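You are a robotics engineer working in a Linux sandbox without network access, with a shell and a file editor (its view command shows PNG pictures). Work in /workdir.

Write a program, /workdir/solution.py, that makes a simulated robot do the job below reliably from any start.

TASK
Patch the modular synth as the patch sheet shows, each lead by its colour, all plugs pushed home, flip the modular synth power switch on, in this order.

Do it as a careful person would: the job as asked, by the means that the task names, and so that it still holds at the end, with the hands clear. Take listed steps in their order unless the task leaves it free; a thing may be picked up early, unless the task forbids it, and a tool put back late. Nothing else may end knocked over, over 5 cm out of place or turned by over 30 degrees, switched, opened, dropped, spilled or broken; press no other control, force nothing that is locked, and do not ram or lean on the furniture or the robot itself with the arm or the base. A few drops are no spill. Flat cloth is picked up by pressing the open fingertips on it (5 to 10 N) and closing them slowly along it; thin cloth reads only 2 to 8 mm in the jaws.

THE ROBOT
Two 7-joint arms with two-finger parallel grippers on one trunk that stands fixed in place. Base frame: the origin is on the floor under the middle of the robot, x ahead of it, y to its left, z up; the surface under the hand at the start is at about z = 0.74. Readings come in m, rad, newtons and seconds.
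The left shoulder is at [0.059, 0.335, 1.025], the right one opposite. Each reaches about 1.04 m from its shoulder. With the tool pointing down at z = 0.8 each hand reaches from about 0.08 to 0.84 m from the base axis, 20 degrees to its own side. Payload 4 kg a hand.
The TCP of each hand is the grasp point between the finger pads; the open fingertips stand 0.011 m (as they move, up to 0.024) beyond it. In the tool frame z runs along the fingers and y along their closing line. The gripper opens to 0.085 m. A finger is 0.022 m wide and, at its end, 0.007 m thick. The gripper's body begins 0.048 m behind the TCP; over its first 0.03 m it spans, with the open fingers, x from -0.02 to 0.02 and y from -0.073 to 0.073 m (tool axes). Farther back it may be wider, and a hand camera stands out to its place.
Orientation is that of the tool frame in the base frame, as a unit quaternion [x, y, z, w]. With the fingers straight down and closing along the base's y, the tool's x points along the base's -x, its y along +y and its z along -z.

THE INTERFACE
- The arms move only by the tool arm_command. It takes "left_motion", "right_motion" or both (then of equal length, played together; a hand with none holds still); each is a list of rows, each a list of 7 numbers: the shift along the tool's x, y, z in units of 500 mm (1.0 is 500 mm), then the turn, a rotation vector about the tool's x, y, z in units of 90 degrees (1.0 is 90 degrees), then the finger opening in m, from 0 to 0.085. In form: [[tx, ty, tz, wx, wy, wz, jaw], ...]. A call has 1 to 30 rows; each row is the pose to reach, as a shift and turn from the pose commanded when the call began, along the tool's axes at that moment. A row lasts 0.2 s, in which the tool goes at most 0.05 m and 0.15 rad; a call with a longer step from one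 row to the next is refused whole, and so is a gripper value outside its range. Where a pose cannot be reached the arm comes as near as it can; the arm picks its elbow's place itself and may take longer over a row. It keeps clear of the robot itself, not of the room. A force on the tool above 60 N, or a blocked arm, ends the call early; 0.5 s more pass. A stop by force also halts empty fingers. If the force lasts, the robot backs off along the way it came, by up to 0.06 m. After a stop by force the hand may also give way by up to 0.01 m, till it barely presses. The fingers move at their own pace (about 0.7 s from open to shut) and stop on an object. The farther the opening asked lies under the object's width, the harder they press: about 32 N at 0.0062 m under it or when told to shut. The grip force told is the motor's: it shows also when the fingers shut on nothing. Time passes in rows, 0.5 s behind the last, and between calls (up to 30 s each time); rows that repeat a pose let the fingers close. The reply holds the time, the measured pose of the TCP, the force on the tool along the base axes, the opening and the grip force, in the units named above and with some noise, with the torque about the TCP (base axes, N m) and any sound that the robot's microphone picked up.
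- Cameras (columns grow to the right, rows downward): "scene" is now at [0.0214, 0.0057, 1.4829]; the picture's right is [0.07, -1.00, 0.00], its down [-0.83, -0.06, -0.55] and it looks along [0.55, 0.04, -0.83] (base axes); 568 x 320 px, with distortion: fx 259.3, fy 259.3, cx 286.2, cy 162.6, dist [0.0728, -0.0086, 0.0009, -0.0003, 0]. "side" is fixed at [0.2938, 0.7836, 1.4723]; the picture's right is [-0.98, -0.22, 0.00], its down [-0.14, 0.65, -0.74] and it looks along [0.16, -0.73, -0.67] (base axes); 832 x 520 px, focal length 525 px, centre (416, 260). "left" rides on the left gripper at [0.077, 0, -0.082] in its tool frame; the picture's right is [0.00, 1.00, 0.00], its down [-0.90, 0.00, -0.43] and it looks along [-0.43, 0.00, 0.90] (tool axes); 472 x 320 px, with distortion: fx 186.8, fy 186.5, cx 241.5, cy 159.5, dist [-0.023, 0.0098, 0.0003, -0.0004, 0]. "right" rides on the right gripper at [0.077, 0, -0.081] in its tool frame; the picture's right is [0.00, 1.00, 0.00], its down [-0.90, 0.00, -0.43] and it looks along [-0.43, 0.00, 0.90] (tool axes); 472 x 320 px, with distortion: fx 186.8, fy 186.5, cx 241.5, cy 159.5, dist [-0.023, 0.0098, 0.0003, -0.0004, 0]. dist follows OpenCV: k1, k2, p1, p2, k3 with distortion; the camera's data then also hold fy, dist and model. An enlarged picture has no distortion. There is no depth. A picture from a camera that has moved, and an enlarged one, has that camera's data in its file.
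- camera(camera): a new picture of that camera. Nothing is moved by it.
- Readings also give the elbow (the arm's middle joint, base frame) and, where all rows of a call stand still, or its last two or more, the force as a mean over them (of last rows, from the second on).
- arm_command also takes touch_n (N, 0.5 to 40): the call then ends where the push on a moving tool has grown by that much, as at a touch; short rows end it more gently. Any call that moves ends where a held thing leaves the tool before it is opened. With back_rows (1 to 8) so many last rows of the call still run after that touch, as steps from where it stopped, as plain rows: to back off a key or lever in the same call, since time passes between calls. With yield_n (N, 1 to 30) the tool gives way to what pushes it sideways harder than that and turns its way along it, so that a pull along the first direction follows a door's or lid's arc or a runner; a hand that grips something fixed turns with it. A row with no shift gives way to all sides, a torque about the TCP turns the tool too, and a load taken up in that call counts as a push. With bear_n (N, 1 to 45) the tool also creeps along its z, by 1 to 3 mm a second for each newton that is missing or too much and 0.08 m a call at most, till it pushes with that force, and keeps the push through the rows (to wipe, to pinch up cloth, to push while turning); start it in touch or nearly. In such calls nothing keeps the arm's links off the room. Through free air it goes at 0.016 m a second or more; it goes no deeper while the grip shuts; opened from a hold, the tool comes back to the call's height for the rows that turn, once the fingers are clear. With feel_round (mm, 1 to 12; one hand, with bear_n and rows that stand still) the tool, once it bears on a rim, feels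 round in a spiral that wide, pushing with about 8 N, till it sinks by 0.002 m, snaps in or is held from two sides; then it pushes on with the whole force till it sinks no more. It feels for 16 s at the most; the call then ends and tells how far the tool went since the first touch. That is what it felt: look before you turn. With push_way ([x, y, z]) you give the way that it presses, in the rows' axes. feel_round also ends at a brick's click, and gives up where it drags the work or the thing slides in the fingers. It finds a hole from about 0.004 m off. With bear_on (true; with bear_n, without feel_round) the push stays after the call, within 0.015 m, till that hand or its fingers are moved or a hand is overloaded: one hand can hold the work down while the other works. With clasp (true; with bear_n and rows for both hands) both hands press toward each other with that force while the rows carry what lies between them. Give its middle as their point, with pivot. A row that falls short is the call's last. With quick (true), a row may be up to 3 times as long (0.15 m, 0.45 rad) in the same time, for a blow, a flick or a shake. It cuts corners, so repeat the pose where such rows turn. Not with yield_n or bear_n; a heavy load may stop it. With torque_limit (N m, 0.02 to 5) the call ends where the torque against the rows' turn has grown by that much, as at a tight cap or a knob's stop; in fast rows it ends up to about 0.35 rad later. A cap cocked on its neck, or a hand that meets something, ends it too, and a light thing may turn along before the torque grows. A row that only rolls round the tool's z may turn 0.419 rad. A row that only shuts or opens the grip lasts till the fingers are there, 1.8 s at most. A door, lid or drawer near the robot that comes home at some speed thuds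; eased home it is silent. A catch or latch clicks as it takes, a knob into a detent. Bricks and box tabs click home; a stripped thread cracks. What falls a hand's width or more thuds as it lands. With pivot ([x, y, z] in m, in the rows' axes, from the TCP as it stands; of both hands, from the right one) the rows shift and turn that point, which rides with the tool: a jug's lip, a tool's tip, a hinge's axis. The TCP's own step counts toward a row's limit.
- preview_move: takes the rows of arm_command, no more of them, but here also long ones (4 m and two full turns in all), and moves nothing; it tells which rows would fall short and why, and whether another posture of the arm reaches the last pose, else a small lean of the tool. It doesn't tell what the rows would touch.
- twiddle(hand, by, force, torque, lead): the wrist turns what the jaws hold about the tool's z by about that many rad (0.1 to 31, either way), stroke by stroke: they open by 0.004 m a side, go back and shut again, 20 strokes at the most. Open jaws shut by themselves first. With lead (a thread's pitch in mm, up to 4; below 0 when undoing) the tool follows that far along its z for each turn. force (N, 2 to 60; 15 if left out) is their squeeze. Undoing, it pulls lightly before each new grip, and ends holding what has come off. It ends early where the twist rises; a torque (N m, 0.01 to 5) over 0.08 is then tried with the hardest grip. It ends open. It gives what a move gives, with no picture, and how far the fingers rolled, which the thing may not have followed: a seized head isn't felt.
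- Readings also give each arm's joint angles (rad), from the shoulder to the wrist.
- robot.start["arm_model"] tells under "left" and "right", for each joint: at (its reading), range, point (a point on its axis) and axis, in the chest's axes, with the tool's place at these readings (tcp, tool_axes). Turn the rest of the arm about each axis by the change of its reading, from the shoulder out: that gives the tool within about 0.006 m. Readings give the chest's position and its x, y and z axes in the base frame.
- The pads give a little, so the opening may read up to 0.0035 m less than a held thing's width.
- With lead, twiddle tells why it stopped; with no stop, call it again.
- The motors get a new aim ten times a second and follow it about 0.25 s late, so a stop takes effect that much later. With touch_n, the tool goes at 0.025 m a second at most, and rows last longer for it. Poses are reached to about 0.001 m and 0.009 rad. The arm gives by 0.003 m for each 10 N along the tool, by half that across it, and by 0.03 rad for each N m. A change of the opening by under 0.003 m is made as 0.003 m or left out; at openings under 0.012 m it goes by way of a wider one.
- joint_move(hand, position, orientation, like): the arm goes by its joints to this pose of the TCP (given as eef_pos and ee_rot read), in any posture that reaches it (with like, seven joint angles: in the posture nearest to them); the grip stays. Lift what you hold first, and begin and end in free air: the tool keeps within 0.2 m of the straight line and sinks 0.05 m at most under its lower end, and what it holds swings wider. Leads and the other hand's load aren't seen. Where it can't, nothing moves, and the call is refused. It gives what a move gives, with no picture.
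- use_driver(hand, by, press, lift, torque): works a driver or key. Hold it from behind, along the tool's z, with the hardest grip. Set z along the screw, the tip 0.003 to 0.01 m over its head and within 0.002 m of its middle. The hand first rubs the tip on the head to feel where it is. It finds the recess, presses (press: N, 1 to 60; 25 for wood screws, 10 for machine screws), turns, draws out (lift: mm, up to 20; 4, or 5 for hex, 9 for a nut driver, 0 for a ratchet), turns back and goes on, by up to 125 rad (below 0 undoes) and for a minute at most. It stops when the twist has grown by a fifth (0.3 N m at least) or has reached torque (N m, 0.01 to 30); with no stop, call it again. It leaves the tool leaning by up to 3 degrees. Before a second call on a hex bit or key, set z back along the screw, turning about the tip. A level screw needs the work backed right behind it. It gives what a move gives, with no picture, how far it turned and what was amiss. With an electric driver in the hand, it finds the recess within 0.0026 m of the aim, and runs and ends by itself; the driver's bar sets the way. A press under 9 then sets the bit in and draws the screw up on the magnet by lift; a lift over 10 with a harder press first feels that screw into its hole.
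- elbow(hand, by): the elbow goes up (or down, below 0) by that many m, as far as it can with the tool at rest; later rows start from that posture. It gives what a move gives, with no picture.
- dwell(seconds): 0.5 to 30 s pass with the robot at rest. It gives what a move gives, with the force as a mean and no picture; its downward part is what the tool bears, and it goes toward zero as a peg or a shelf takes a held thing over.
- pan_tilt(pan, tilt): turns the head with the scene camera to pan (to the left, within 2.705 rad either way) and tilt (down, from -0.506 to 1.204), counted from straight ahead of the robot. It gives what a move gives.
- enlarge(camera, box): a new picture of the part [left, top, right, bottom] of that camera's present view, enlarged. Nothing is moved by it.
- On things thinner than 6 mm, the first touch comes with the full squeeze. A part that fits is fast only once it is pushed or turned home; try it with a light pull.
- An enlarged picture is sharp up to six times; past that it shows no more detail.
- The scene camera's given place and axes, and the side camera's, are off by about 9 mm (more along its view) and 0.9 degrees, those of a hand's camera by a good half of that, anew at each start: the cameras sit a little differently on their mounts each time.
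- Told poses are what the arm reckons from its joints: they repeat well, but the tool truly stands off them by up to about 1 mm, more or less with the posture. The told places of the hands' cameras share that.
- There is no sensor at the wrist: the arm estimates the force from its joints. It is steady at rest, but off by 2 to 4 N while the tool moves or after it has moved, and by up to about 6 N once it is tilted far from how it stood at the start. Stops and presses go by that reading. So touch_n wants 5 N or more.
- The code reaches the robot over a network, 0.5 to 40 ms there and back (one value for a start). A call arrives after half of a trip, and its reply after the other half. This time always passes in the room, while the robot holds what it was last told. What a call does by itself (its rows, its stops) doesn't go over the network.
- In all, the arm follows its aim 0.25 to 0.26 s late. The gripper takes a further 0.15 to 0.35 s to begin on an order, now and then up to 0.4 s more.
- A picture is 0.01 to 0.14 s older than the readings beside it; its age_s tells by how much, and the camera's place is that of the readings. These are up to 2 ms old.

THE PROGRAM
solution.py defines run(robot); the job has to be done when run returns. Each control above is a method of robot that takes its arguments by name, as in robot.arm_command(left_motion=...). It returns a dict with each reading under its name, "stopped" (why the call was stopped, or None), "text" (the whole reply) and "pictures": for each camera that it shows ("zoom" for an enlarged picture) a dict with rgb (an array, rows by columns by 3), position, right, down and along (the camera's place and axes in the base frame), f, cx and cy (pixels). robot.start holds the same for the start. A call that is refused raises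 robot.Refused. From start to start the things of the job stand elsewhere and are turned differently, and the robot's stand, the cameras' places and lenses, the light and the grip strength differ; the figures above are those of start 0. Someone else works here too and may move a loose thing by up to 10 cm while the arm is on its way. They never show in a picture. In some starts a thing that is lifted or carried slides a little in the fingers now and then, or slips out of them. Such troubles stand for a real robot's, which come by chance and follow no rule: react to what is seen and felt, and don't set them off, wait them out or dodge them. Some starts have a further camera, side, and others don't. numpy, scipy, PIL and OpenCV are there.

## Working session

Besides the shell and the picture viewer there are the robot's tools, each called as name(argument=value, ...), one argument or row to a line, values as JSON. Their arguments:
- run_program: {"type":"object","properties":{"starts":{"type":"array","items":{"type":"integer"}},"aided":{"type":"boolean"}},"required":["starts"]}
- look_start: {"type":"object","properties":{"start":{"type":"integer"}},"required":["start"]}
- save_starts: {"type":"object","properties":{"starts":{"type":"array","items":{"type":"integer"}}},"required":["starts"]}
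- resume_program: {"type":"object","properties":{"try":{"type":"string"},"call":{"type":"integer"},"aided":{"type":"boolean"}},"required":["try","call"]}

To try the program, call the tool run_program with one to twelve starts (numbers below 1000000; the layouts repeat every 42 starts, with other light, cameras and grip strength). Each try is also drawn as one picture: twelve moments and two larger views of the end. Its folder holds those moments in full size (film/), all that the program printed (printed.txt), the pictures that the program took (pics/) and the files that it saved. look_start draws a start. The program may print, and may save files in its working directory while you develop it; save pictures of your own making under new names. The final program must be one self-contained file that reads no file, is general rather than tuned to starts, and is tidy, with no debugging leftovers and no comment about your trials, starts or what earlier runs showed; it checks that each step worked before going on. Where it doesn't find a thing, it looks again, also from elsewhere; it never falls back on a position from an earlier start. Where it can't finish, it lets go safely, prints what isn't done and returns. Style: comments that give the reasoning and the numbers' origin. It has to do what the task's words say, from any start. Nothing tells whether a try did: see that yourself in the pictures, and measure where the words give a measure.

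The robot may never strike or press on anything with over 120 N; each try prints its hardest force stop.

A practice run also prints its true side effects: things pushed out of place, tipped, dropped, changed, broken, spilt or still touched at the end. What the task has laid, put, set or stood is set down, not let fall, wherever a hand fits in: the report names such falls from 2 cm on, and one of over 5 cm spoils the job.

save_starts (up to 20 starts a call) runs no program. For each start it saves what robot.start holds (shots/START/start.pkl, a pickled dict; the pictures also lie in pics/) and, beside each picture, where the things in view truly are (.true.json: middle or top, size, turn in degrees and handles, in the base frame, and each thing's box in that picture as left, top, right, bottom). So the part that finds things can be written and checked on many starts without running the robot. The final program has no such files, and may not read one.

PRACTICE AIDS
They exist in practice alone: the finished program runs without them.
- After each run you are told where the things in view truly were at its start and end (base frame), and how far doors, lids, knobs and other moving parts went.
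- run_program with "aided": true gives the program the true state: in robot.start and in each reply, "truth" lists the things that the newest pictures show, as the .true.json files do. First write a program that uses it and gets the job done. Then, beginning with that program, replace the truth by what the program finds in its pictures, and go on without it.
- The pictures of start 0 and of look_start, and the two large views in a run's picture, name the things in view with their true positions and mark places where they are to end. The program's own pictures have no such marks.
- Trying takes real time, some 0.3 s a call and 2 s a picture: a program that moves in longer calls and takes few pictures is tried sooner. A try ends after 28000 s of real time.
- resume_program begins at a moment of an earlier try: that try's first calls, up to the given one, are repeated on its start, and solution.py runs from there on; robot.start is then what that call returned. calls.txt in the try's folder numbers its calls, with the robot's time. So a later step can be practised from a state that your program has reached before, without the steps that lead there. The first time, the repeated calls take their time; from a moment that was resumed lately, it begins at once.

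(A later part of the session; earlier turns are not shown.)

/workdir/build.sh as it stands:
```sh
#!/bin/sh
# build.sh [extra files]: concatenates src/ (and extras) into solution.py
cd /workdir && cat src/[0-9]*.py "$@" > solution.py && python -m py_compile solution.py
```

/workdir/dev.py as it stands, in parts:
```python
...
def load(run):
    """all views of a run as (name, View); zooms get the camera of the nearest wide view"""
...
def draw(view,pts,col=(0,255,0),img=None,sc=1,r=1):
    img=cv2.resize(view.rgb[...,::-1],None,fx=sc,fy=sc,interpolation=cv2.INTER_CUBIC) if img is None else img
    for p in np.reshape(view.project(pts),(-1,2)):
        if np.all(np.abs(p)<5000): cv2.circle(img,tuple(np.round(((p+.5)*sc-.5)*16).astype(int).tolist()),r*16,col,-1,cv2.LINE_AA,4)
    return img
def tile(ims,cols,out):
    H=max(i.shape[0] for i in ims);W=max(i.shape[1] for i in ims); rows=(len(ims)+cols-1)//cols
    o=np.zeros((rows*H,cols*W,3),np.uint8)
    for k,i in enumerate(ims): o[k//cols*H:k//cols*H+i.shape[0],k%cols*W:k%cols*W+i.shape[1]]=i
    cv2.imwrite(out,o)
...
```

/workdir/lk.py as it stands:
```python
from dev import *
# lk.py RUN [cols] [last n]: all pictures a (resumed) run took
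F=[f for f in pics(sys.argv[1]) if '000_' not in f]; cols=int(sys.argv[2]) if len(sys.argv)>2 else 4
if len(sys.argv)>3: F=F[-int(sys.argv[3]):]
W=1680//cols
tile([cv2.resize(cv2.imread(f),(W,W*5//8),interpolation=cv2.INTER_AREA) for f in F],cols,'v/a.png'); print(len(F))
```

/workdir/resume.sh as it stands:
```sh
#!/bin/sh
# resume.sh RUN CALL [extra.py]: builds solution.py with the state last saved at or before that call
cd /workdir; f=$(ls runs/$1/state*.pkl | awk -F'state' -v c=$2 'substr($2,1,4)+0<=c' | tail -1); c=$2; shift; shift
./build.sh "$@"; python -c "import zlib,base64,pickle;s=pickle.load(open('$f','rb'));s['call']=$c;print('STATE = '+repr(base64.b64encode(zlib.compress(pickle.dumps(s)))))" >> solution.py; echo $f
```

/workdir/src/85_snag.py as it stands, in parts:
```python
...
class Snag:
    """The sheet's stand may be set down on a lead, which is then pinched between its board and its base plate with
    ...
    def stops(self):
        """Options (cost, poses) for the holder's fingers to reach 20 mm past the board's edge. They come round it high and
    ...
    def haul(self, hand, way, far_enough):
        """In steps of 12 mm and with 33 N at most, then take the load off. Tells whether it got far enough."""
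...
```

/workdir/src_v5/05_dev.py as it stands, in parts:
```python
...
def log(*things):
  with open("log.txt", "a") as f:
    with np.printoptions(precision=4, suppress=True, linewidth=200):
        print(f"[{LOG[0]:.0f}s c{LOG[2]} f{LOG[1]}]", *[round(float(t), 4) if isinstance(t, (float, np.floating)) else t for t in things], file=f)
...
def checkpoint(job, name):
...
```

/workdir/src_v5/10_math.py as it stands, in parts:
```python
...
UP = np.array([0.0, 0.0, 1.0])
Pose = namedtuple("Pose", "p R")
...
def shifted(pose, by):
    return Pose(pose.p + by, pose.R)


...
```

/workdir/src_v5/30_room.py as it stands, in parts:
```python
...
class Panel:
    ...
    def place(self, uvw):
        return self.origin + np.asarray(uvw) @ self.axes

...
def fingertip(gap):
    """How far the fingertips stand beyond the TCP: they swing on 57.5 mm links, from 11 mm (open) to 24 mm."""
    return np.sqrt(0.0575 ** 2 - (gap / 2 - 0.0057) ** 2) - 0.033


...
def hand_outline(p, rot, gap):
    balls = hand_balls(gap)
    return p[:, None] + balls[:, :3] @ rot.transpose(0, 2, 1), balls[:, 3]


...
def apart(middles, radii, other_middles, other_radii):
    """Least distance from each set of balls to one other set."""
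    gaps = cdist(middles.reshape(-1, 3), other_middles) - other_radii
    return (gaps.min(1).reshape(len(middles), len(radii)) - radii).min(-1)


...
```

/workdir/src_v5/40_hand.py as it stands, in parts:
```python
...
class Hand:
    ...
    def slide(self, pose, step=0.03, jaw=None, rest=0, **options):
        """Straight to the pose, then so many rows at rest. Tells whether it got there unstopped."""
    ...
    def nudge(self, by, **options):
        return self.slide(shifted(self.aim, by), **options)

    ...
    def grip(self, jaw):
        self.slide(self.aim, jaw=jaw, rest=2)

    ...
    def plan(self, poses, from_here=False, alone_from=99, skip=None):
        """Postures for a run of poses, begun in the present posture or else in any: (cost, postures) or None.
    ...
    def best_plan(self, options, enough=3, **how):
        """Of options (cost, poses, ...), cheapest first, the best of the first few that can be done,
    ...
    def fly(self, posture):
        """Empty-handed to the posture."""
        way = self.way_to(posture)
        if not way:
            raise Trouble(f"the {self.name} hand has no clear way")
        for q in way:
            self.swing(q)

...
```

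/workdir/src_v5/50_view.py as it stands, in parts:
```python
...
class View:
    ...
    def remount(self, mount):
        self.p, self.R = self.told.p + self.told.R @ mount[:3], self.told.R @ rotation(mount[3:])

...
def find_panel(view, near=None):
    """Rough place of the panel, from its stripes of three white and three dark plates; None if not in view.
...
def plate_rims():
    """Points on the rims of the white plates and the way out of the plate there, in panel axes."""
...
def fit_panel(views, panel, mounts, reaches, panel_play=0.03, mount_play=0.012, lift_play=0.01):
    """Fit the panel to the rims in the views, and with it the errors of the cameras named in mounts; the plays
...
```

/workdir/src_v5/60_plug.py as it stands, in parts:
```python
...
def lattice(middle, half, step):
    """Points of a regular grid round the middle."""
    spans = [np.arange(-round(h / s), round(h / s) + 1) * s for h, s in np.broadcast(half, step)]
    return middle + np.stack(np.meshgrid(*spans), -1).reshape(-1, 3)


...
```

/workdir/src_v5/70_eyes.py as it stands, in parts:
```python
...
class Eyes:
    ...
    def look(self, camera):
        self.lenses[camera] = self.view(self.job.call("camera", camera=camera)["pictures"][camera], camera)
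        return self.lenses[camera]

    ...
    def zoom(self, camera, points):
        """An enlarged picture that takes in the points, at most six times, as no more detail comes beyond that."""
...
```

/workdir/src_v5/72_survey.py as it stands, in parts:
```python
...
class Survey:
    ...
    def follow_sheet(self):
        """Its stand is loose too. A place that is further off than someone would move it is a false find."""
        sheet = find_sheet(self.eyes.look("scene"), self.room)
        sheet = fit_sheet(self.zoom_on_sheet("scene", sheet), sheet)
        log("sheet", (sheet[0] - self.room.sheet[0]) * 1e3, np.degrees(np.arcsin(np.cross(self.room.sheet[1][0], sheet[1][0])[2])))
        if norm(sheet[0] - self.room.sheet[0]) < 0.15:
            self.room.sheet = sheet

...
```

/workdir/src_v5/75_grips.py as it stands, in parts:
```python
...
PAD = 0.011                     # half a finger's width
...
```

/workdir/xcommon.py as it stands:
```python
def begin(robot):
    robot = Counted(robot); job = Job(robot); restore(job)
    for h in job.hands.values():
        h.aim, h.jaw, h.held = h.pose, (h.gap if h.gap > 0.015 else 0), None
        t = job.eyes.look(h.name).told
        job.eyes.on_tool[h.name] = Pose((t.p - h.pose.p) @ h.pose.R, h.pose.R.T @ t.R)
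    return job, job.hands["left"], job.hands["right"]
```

View /workdir/v/a.png

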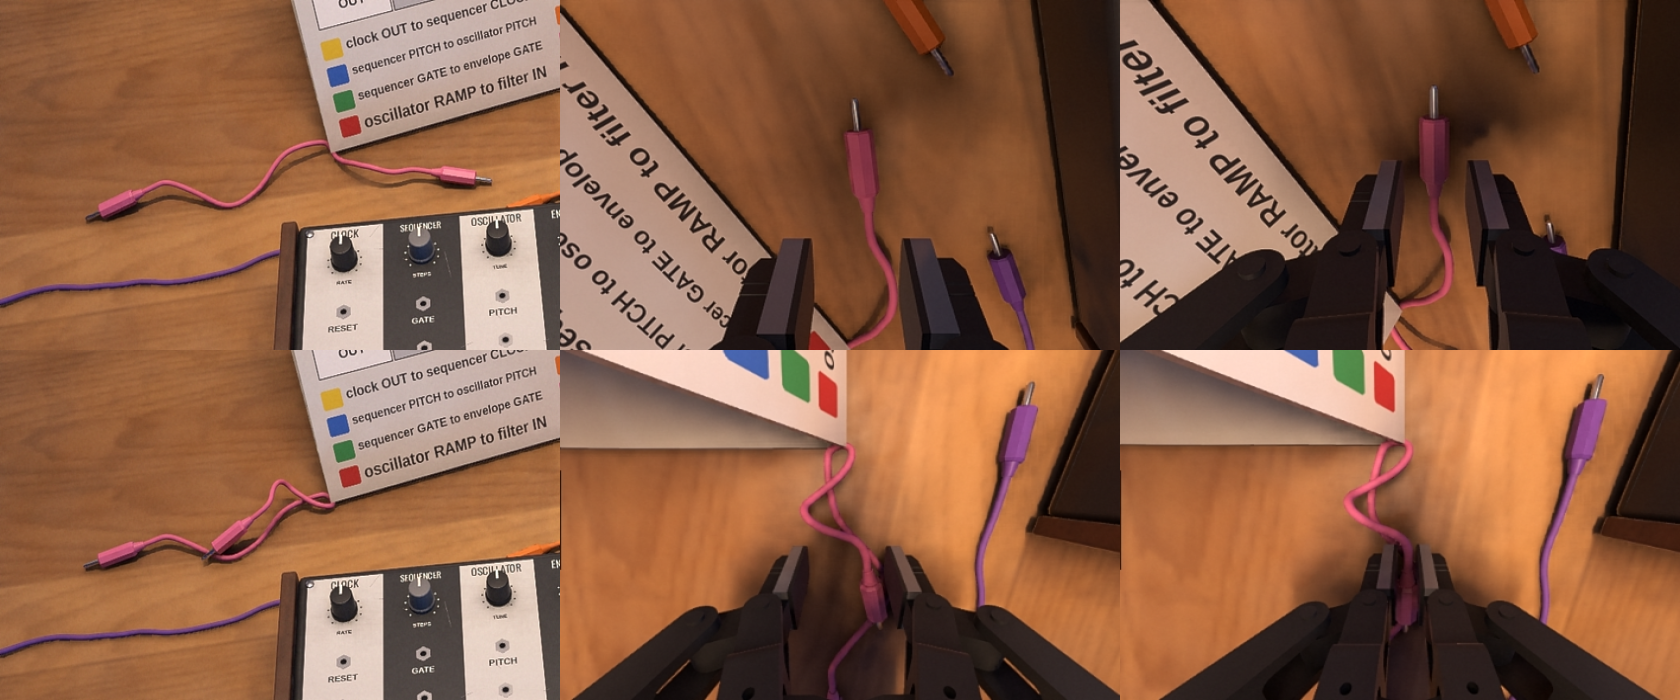

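```bash
cd /workdir && cat > x19.py <<'EOF'
def run(robot):
    job, L, R = begin(robot)
    job.survey.follow_sheet()
    S = Snag(job); job.room.berth = 0
    S.crossing = S.corner - 0.003 * S.out
    def scene(): job.eyes.zoom("scene", lattice(S.corner + 0.04 * S.out, (0.1, 0.16, 0.02), 0.02))
    stop = min(S.stops(), key=lambda o: o[0])[1]
    holder = hand_outline(np.array([p.p for p in stop]), np.array([p.R for p in stop]), 0.003)
    options = []
    for pitch, side in itertools.product((0.5, 0.7, 0.9), (1, -1)):
        ahead = -np.cos(pitch) * UP - np.sin(pitch) * S.out
        axes = np.array([np.cross(side * S.front, ahead), side * S.front, ahead]).T
        low = S.corner + 0.05 * S.out - 0.006 * S.front
        pose = Pose(low + PAD * (np.cos(pitch) * -S.out + np.sin(pitch) * UP) - fingertip(0.045) * ahead, axes)
        m, r = hand_outline(pose.p[None], pose.R[None], 0.006)
        room = apart(*holder, m[0], r).min()
        log("room", pitch, side, room)
        options.append((-100 * room + pitch, [shifted(pose, 0.08 * UP), shifted(pose, 0.008 * UP)], pose))
    _, post, (_, poses, pose) = L.best_plan(options, 1, skip="sheet")
    L.grip(0.045); L.fly(post[0]); L.slide(poses[1]); job.eyes.look("left"); scene()
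    L.slide(shifted(pose, -0.008 * UP), touch_n=6)
    L.nudge(0.0028 * UP); L.grip(0)
    log("both", L.gap, L.force, pose.R[:, 2]); job.eyes.look("left")
    L.nudge(0.001 * UP + 0.004 * S.out)
    planned = R.plan(stop[:2], skip="sheet", alone_from=0)
    back = shifted(stop[0], -0.05 * S.out + 0.05 * S.front + 0.04 * UP)
    planned = R.plan([back] + stop[:2], skip="sheet", alone_from=1)
    R.fly(planned[1][0]); R.grip(0)
    for pose in stop: log("stop", R.slide(pose, step=0.01))
    checkpoint(job, "both")
    job.eyes.look("right"); scene()
    p0 = L.pose.p
    S.haul(L, S.out, lambda: (L.pose.p - p0) @ S.out > 0.08)
EOF
cat xcommon.py x19.py > xx.py; ./resume.sh 049_start8 209 xx.py
```

```text
runs/049_start8/state0209_laid.pkl
```

resume_program(
  try="049_start8",
  call=209,
)

```text
start 8: the program crashed; ended at 325 s after 6 calls; force stops 0; side effects: none; picture: runs/050_start8/film.png
truly, at the start (base frame, m): yellow patch lead middle [0.335, 0.236, 0.743]; yellow plug middle [0.344, 0.409, 0.746], turned -8.0 degrees; yellow plug middle [0.326, 0.062, 0.746], turned -8.0 degrees; blue patch lead middle [0.331, -0.187, 0.743]; blue plug middle [0.329, -0.013, 0.746], turned -4.0 degrees; blue plug middle [0.333, -0.361, 0.746], turned -3.0 degrees; green patch lead middle [0.377, 0.213, 0.743]; green plug middle [0.391, 0.386, 0.746], turned -9.0 degrees; green plug middle [0.363, 0.039, 0.746], turned -8.0 degrees; red patch lead middle [0.389, -0.222, 0.743]; red plug middle [0.381, -0.048, 0.746], turned -1.0 degrees; red plug middle [0.398, -0.396, 0.746], turned -1.0 degrees; purple patch lead middle [0.631, 0.24, 0.743]; purple plug middle [0.625, 0.414, 0.746], turned -1.0 degrees; purple plug middle [0.639,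 0.066, 0.746], turned -2.0 degrees; orange patch lead middle [0.687, -0.224, 0.743]
truly, at the end (base frame, m): yellow patch lead middle [0.335, 0.236, 0.743]; yellow plug middle [0.344, 0.409, 0.746], turned -8.0 degrees; yellow plug middle [0.326, 0.062, 0.746], turned -8.0 degrees; blue patch lead middle [0.331, -0.187, 0.743]; blue plug middle [0.329, -0.013, 0.746], turned -4.0 degrees; blue plug middle [0.333, -0.361, 0.746], turned -3.0 degrees; green patch lead middle [0.377, 0.213, 0.743]; green plug middle [0.391, 0.386, 0.746], turned -9.0 degrees; green plug middle [0.363, 0.039, 0.746], turned -8.0 degrees; red patch lead middle [0.389, -0.222, 0.743]; red plug middle [0.381, -0.048, 0.746], turned -1.0 degrees; red plug middle [0.398, -0.396, 0.746], turned -1.0 degrees; purple patch lead middle [0.631, 0.24, 0.743]; purple plug middle [0.625, 0.414, 0.746], turned -1.0 degrees; purple plug middle [0.639, 0.066, 0.746], turned -2.0 degrees; orange patch lead middle [0.687, -0.224, 0.743]
Traceback (most recent call last):
  File "solution.py", line 2417, in run
    stop = min(S.stops(), key=lambda o: o[0])[1]
           ~~~^^^^^^^^^^^^^^^^^^^^^^^^^^^^^^^
ValueError: min() iterable argument is empty
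```

```bash
cd /workdir && cat runs/050_start8/log.txt | cut -c1-160; python lk.py 050_start8 3 6
```

```text
[324s c213 f0] sheet [ 0.002  -0.0097 -0.0041] -0.0018
[324s c214 f0] snag {'yellow': 0.0, 'green': 0.0, 'blue': 0.0, 'red': 0.22, 'purple': 0.0, 'orange': 0.0, 'pink': 0.3}
[324s c215 f0] snag {'yellow': 0.0, 'green': 0.0, 'blue': 0.0, 'red': 0.0, 'purple': 0.0, 'orange': 0.0, 'pink': 0.0}
6
```

View /workdir/v/a.png

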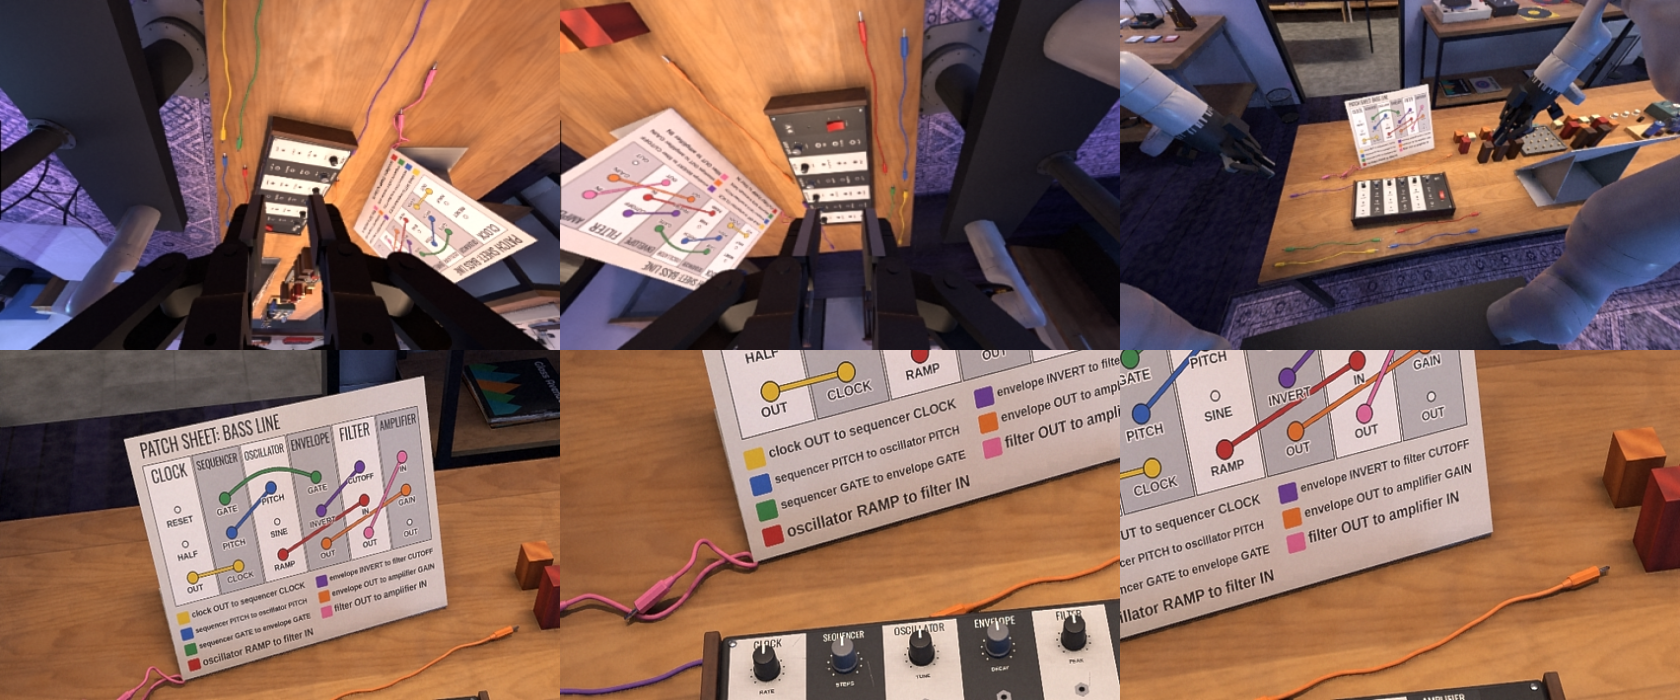

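```bash
cd /workdir && sed -i 's/    S = Snag(job); job.room.berth = 0/    Snag.find = lambda s: ["pink"]\n    S = Snag(job); job.room.berth = 0/' x19.py && cat xcommon.py x19.py > xx.py; ./resume.sh 049_start8 209 xx.py
```

```text
runs/049_start8/state0209_laid.pkl
```

resume_program(
  try="049_start8",
  call=209,
)

```text
start 8: the program ran to its end; ended at 369 s after 35 calls; force stops 0; side effects: ms pink b is still touched; ms pink lead is still touched; picture: runs/051_start8/film.png
truly, at the start (base frame, m): yellow patch lead middle [0.335, 0.236, 0.743]; yellow plug middle [0.344, 0.409, 0.746], turned -8.0 degrees; yellow plug middle [0.326, 0.062, 0.746], turned -8.0 degrees; blue patch lead middle [0.331, -0.187, 0.743]; blue plug middle [0.329, -0.013, 0.746], turned -4.0 degrees; blue plug middle [0.333, -0.361, 0.746], turned -3.0 degrees; green patch lead middle [0.377, 0.213, 0.743]; green plug middle [0.391, 0.386, 0.746], turned -9.0 degrees; green plug middle [0.363, 0.039, 0.746], turned -8.0 degrees; red patch lead middle [0.389, -0.222, 0.743]; red plug middle [0.381, -0.048, 0.746], turned -1.0 degrees; red plug middle [0.398, -0.396, 0.746], turned -1.0 degrees; purple patch lead middle [0.631, 0.24, 0.743]; purple plug middle [0.625, 0.414, 0.746], turned -1.0 degrees; purple plug middle [0.639, 0.066, 0.746], turned -2.0 degrees; orange patch lead middle [0.687, -0.224, 0.743]
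truly, at the end (base frame, m): yellow patch lead middle [0.335, 0.236, 0.743]; yellow plug middle [0.344, 0.409, 0.746], turned -8.0 degrees; yellow plug middle [0.326, 0.062, 0.746], turned -8.0 degrees; blue patch lead middle [0.331, -0.187, 0.743]; blue plug middle [0.329, -0.013, 0.746], turned -4.0 degrees; blue plug middle [0.333, -0.361, 0.746], turned -3.0 degrees; green patch lead middle [0.377, 0.213, 0.743]; green plug middle [0.391, 0.386, 0.746], turned -9.0 degrees; green plug middle [0.363, 0.039, 0.746], turned -8.0 degrees; red patch lead middle [0.389, -0.222, 0.743]; red plug middle [0.381, -0.048, 0.746], turned -1.0 degrees; red plug middle [0.398, -0.396, 0.746], turned -1.0 degrees; purple patch lead middle [0.631, 0.24, 0.743]; purple plug middle [0.625, 0.414, 0.746], turned -1.0 degrees; purple plug middle [0.639, 0.066, 0.746], turned -2.0 degrees; orange patch lead middle [0.687, -0.224, 0.743]
```

```bash
cd /workdir && cat runs/051_start8/log.txt | cut -c1-160; python lk.py 051_start8 3 6
```

```text
[324s c213 f0] sheet [ 0.0018 -0.005  -0.004 ] -0.0032
[324s c213 f0] room 0.5 1 -0.0208
[324s c213 f0] room 0.5 -1 -0.0208
[324s c213 f0] room 0.7 1 -0.0017
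[324s c213 f0] room 0.7 -1 -0.0075
[324s c213 f0] room 0.9 1 0.0079
[324s c213 f0] room 0.9 -1 0.0015
[342s c223 f0] both 0.0105 [0.5 1.2 1.4] [ 0.1369 -0.7713 -0.6216]
[352s c228 f0] stop True
[353s c229 f0] stop True
[354s c230 f0] stop True
[356s c231 f0] stop True
[357s c234 f0] pull 1.6 0.0105 [-1.2719  2.5617  1.3   ] False
[359s c235 f0] pull 3.3 0.0105 [1.115 2.849 0.9  ] False
[360s c236 f0] pull 5.0 0.0105 [2.603  2.0771 0.7   ] False
[362s c237 f0] pull 9.4 0.0105 [5.6728 1.6339 1.5   ] False
[363s c238 f0] pull 13.5 0.0105 [10.0575  1.1604  3.3   ] False
[365s c239 f0] pull 16.9 0.0105 [13.9167  2.3036  4.    ] False
[366s c240 f0] pull 21.8 0.0105 [17.0325  1.5475  4.    ] False
[368s c241 f0] pull 0.6 0.0105 [-3.1793  0.9705  2.7   ] True
6
```

View /workdir/v/a.png

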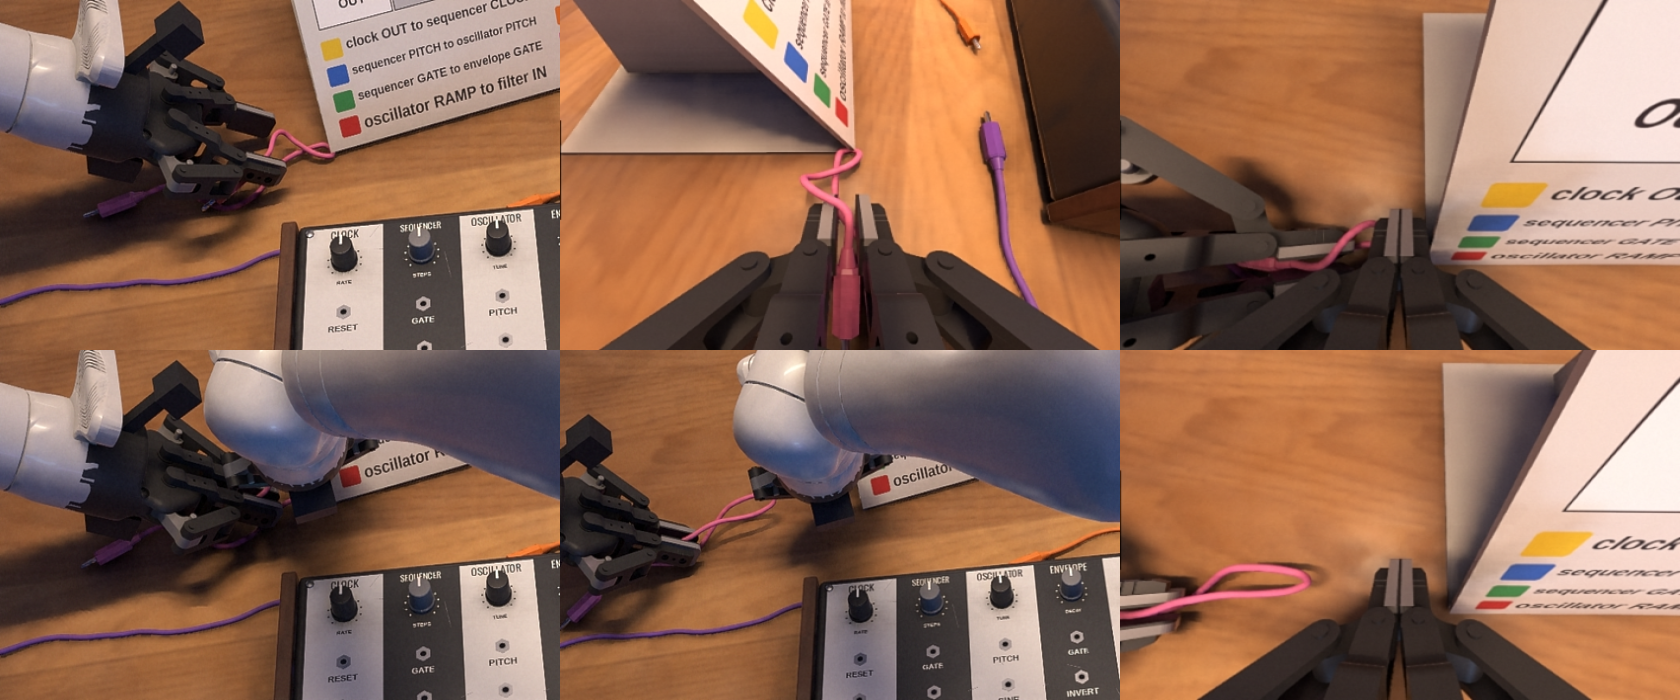

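```bash
cd /workdir
grep -n "calibrated\|TROUBLE" runs/040_start19/log.txt | cut -c1-330 | head; sed -n 75,215p src/50_view.py
```

```text
1:[73s c36 f0] calibrated [ 0.3993 -0.0395  0.8051] 0.0025 0.5714 1.0 {'left': array([  7.4855,   6.3042, -10.1544,  17.9681, -12.047 ,  14.4451]), 'right': array([  2.0674,  -2.6347, -13.1168,  -6.4437,   0.3726,   6.2681]), 'scene': array([-14.1761,   1.4542,  -0.8043,   6.5303, -10.6316,  16.384 ])}
2:[73s c36 f0] TROUBLE the cameras could not be calibrated
3:[124s c66 f0] calibrated [ 0.4052 -0.0465  0.8185] 0.0031 0.5651 1.0 {'left': array([  9.3577,  20.8125, -13.5901,  14.2678, -16.9136,  16.7164]), 'right': array([ -6.2788,   4.0796, -24.8294,  -6.8881,   1.3715,   5.4418]), 'scene': array([ -8.6071, -11.8706,  -8.1609,   6.5584, -11.1357,  16.0929])}
4:[124s c66 f0] TROUBLE the cameras could not be calibrated
5:[173s c96 f0] calibrated [ 0.3982 -0.038   0.801 ] 0.016 0.8453 1.0 {'left': array([ 4.7083,  1.116 , -8.328 , 14.0242, -4.5046,  9.6494]), 'right': array([ 1.8328, -4.9361, -9.4394, -7.1154,  5.6366, -6.9238]), 'scene': array([-10.7618,   4.3167,   2.1407,   6.3586, -17.5869,   5.2179])}
24:[230s c134 f0] TROUBLE the cable does not come through under the stand
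72:[400s c245 f0] TROUBLE a plug of the lead under the stand is not to be seen
        than the panel does, so that pink passes for purple and orange for wood. In the dark all tints fade."""
        rgb, tint = cv2.GaussianBlur(self.smooth, (0, 0), 0.7), np.array(COLOURS[colour])
        bright = rgb.mean(-1)
        spread = 0.06 ** 2 * np.eye(2) + 0.2 ** 2 * np.outer(WARMER, WARMER) + 0.15 ** 2 * np.outer(tint, tint)
        off = self.tints(rgb) * (1 + 4 / (bright[..., None] + 3)) - (tint - 0.1 * WARMER)
        off = np.sqrt((off @ np.linalg.inv(spread) * off).sum(-1))
        shaded = np.clip(2.2 - 0.7 * off, 0, 1) * np.clip((0.7 - bright / self.white.mean()) / 0.15, 0, 1)
        return np.maximum(self.masks[colour], 0.7 * shaded).astype(np.float32)

    @cached_property
    def shades(self):
        """Logarithms of the colours, with brightness counting for a third: facets and shadows differ mostly in that."""
        logs = np.log(self.rgb + np.float32(12))
        return logs - 0.65 * logs.mean(-1, keepdims=True)

    def grain(self, blur):
        """The edges at that blur (pixels): their normals as vectors of the doubled angle, of length 1 where they are plain."""
        smooth = cv2.GaussianBlur(self.shades, (0, 0), blur)
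        down, right = np.gradient(smooth * 2.5 * blur, axis=(0, 1))     # so scaled, a step reads as its height
        doubled = np.stack([(right * right - down * down).sum(-1), (2 * right * down).sum(-1)], -1)
        return (doubled / (norm(doubled)[..., None] + 0.15 ** 2)).astype(np.float32)

    def scale(self, point):
        """Pixels a metre."""
        return self.f[0] / max(self.depth(point), 0.05)


def tint_distance(tints, tint):
    """Distance from a colour, which gloss may wash out and shade may deepen by a quarter."""
    tint = np.array(tint, np.float32)
    return norm(tints - np.clip(tints @ tint / (tint @ tint), 0.85, 1.25)[..., None] * tint)


def lookup(image, pixels, outside=0):
    pixels = pixels.astype(np.float32)
    return np.concatenate([cv2.remap(image, part[..., 0], part[..., 1], cv2.INTER_LINEAR, borderValue=outside)
                           for part in np.array_split(pixels, len(pixels) // 30000 + 1)])     # OpenCV's limit on rows


def falling_edges(image, pixels, normals, reach):
    """Along each normal, within reach pixels, the place where the image falls most steeply, and that slope."""
    offsets = np.arange(-reach - 1, reach + 1.01, 0.25)
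    tangents = normals[:, ::-1] * [1, -1]
    lines = pixels[:, None] + offsets[:, None] * normals[:, None]
    profile = np.mean([lookup(image, lines + k * tangents[:, None], np.nan) for k in (-1, 0, 1)], 0)
    slope = -4 * ndimage.gaussian_filter1d(profile, 3, axis=1, order=1, mode="nearest")
    row, best = np.arange(len(slope)), np.nan_to_num(slope[:, 3:-3]).argmax(1) + 3
    a, b, c = slope[row, best - 1], slope[row, best], slope[row, best + 1]
    found = offsets[best] + 0.125 * np.clip((a - c) / np.minimum(a - 2 * b + c, -1e-9), -1, 1)
    return pixels + np.nan_to_num(found)[:, None] * normals, np.where((b >= a) & (b >= c), b, 0)


def softened(misses, slack):
    """Misses for a least-squares fit in which those far beyond slack (false edges) hardly count."""
    return np.sign(misses) * slack * np.sqrt(np.log1p((misses / slack) ** 2))


def image_normals(view, points, tangents, outwards):
    pixels = view.project(points)
    along = unit(view.project(points + 0.001 * tangents) - pixels)
    normals = along[:, ::-1] * [1, -1]
    return pixels, normals * np.sign(((view.project(points + 0.001 * outwards) - pixels) * normals).sum(1))[:, None]


# ---------------------------------------------------------------- the panel

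def find_panel(view, near=None):
    """Rough place of the panel, from its stripes of three white and three dark plates; None if not in view.
    With near, only places within 50 mm and 8 degrees of that panel count."""
    step = 0.004
    grid = np.arange(-190, 190) * step
    bright = np.log(view.rgb.min(2) + np.float32(12))
    best, found = 0.55, None        # the white plates are over twice as bright as the dark ones
    for yaw in near.yaw + np.radians(np.arange(-8, 9, 2)) if near else np.radians(np.arange(-45, 46, 2.5)):
        trial = Panel((0.55, 0, TABLE_Z + PANEL_HEIGHT), yaw)
        points = trial.place(np.stack(np.broadcast_arrays(grid, grid[90:-90, None], 0), -1))
        patch = cv2.blur(view.sample(points, bright), (11, 12))
        at = {(c, j): np.roll(patch, (-j, -round((c - 2) * PITCH / step)), (0, 1)) for c in range(6) for j in (-28, -14, 0, 14, 28)}
        score = sum(np.min([at[c, j] for c in (0, 2, 4)], 0) - np.max([at[c, j] for c in (1, 3, 5)], 0) for j in (-14, 0, 14)) / 3
        score += 0.05 * sum(at[c, j] - at[c, 2 * j] for c in (0, 2, 4) for j in (-14, 14))
        for u in (-2 * PITCH, 3 * PITCH):
            score[~view.shows(points + u * trial.axes[0], 4)] = 0
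        if near:
            score[norm(points - near.origin) > 0.05] = 0
        if score.max() > best:
            best, found = score.max(), Panel(points[np.unravel_index(score.argmax(), score.shape)], yaw)
    return found


def plate_rims():
    """Points on the rims of the white plates and the way out of the plate there, in panel axes."""
    rims = [((c * PITCH + s * PLATE[0], t * PLATE[1], 0), (s, 0, 0))
            for c in (-2, 0, 2) for s in (-1, 1) for t in np.linspace(-0.88, 0.88, 23)]
    rims += [((c * PITCH + t * PLATE[0], s * PLATE[1], 0), (0, s, 0))
             for c in (-2, 0, 2) for s in (-1, 1) for t in np.linspace(-0.75, 0.75, 9)]
    return np.array(rims).transpose(1, 0, 2)


def seen_rims(view, panel, reach):
    """The plates' rims as the view shows them, sought within reach (m): their points, pixels and normals."""
    local, outwards = plate_rims()
    keep = view.shows(panel.place(local), 3)
    local, outwards = local[keep], outwards[keep] @ panel.axes
    if not len(local):
        return local, np.zeros((0, 2)), np.zeros((0, 2))
    points = panel.place(local)
    pixels, normals = image_normals(view, points, np.cross(outwards, UP), outwards)
    reach = max(2.0, reach * view.f[0] / np.median(view.depth(points)))
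    pixels, slope = falling_edges(view.rgb.min(2).astype(np.float32), pixels, normals, reach)
    keep = slope > max(4, 0.3 * np.percentile(slope, 80))
    return local[keep], pixels[keep], normals[keep]


def fit_panel(views, panel, mounts, reaches, panel_play=0.03, mount_play=0.012, lift_play=0.01):
    """Fit the panel to the rims in the views, and with it the errors of the cameras named in mounts; the plays
    (m) say how far each may be off. Gives the panel, the mounts and the share of rim points that agree."""
    names = list(mounts)
    first = x = np.concatenate([panel.origin, [panel.yaw], *(mounts[name] for name in names)])
    play = np.r_[panel_play, panel_play, min(lift_play, panel_play), 5 * panel_play, np.tile(mount_play * np.repeat([1, 1.7], 3), len(names))]

    def unpack(x):
        fitted = dict(zip(names, x[4:].reshape(-1, 6)))
        for view in views:
            if view.camera in fitted:
                view.remount(fitted[view.camera])
        return Panel(x[:3], x[3]), fitted

    def rim_misses(x):
        trial = unpack(x)[0]
        return np.concatenate([((view.project(trial.place(local)) - pixels) * normals).sum(1)
                               for view, (local, pixels, normals) in zip(views, seen)])

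    for reach in reaches:
        seen = [seen_rims(view, unpack(x)[0], reach) for view in views]
        x = least_squares(lambda x: np.r_[softened(rim_misses(x), max(0.6, reach * 200)), (x - first) / play],
                          x, x_scale=0.001, max_nfev=25).x
    panel, fitted = unpack(x)
    in_view = sum(view.shows(panel.place(plate_rims()[0]), 3).sum() for view in views)
    return panel, fitted, (abs(rim_misses(x)) < 1).sum() / max(in_view, 40)
```

```bash
cd /workdir && cat > t60.py <<'EOF'
from dev import *
V=load('040_start19')
print([n for n,v in V[:24]])
hv=[v for n,v in V if not n.startswith('000') and 'zoom' not in n and v.camera!='scene'][:8]
sc=[v for n,v in V if not n.startswith('000') and 'zoom' not in n and v.camera=='scene']
p0=find_panel(sc[0]); print('scene',p0.origin,p0.yaw)
p1=find_panel(hv[0],p0); print('hand',p1.origin,p1.yaw)
for v in hv:
    q=find_panel(v,p0); print(v.camera,q and (q.origin,q.yaw))
hands={n:np.zeros(6) for n in('left','right')}
for reaches in ((0.018,0.012,0.008,0.004,0.002),(0.018,0.018,0.012,0.012,0.008,0.008,0.004,0.004,0.002),(0.025,0.018,0.012,0.008,0.004,0.002)):
    for v in hv: v.remount(np.zeros(6))
    p,m,a=fit_panel(hv,p1,hands,reaches); print(p.origin,p.yaw,a,[round(fit_panel([v],p,{},(0.002,),1e-7)[2],2) for v in hv])
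for v in hv: v.remount(np.zeros(6))
p,m,a=fit_panel(hv,p1,hands,(0.018,0.012,0.008,0.004,0.002))
tile([draw(v,p.place(plate_rims()[0]),sc=0.88) for v in hv],4,'v/a.png')
EOF
OMP_NUM_THREADS=1 python t60.py
```

```text
['000_left', '000_right', '000_scene', '000_side', '013_scene', '015_scene', '019_left', '021_left', '025_left', '029_left', '034_right', '037_right', '040_right', '044_right', '046_zoom', '050_scene', '052_scene', '056_left', '058_left', '062_left', '066_left', '071_right', '074_right', '077_right']
scene [ 0.39  -0.064  0.802] 0.0Traceback (most recent call last):
  File "/workdir/t60.py", line 7, in <module>
    p1=find_panel(hv[0],p0); print('hand',p1.origin,p1.yaw)
                                          ^^^^^^^^^
AttributeError: 'NoneType' object has no attribute 'origin'
```

View /workdir/v/a.png

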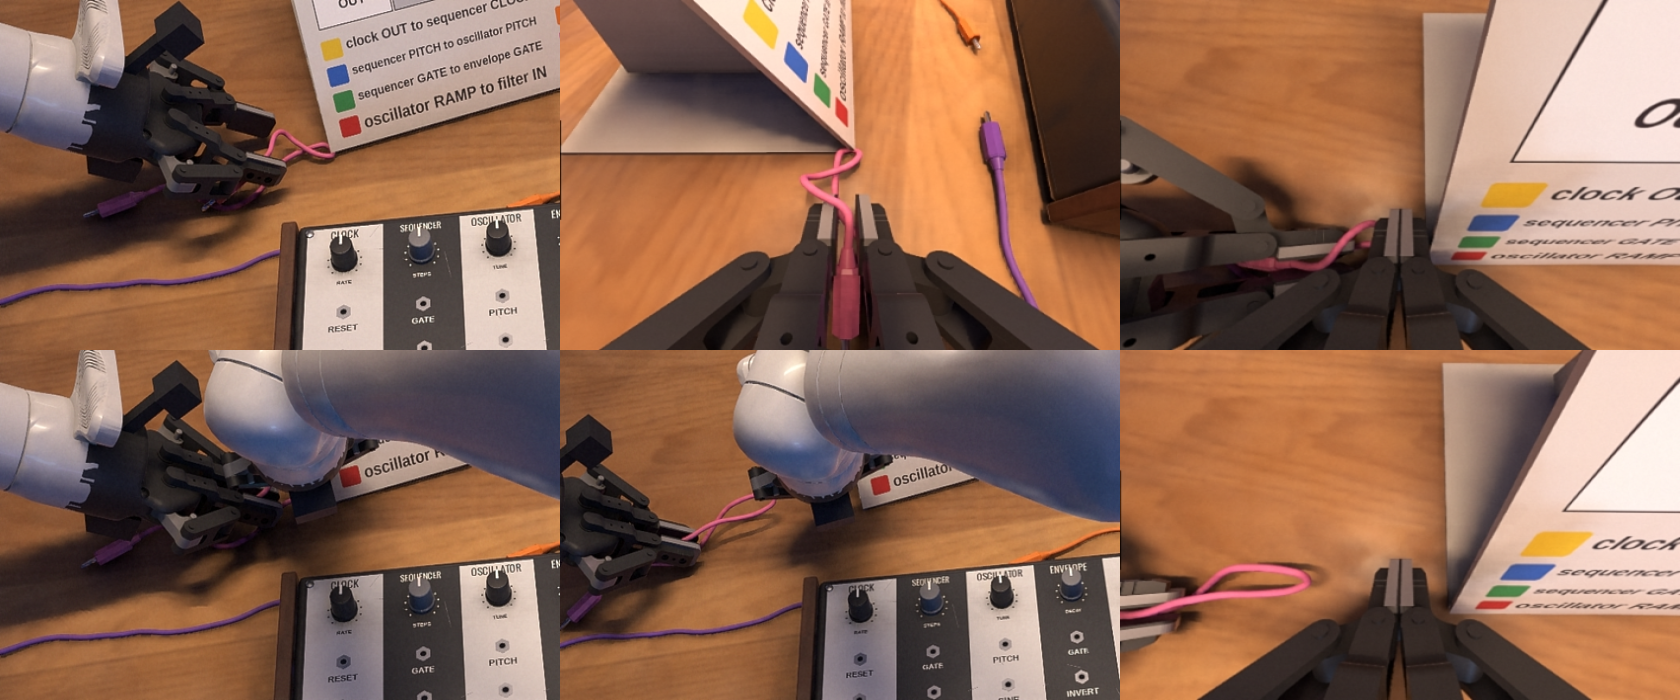

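```bash
cd /workdir && sed -i 's/^p1=find_panel(hv\[0\],p0); print.*/p1=p0/' t60.py && OMP_NUM_THREADS=1 python t60.py
```

```text
['000_left', '000_right', '000_scene', '000_side', '013_scene', '015_scene', '019_left', '021_left', '025_left', '029_left', '034_right', '037_right', '040_right', '044_right', '046_zoom', '050_scene', '052_scene', '056_left', '058_left', '062_left', '066_left', '071_right', '074_right', '077_right']
scene [ 0.39  -0.064  0.802] 0.0
left None
left None
left None
left None
right (array([ 0.406, -0.048,  0.802]), np.float64(0.0))
right None
right None
right None
[ 0.3993 -0.0395  0.8051] 0.0024799394388964734 0.5714285714285714 [np.float64(0.47), np.float64(0.2), np.float64(0.82), np.float64(0.72), np.float64(0.96), np.float64(0.96), np.float64(0.73), np.float64(0.68)]
[ 0.3982 -0.0381  0.8008] 0.013545351703399449 0.848 [np.float64(0.88), np.float64(0.95), np.float64(0.85), np.float64(0.78), np.float64(0.93), np.float64(0.96), np.float64(0.75), np.float64(0.72)]
[ 0.3982 -0.0381  0.8008] 0.013539825535957528 0.8486666666666667 [np.float64(0.88), np.float64(0.95), np.float64(0.85), np.float64(0.78), np.float64(0.93), np.float64(0.96), np.float64(0.75), np.float64(0.72)]
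```

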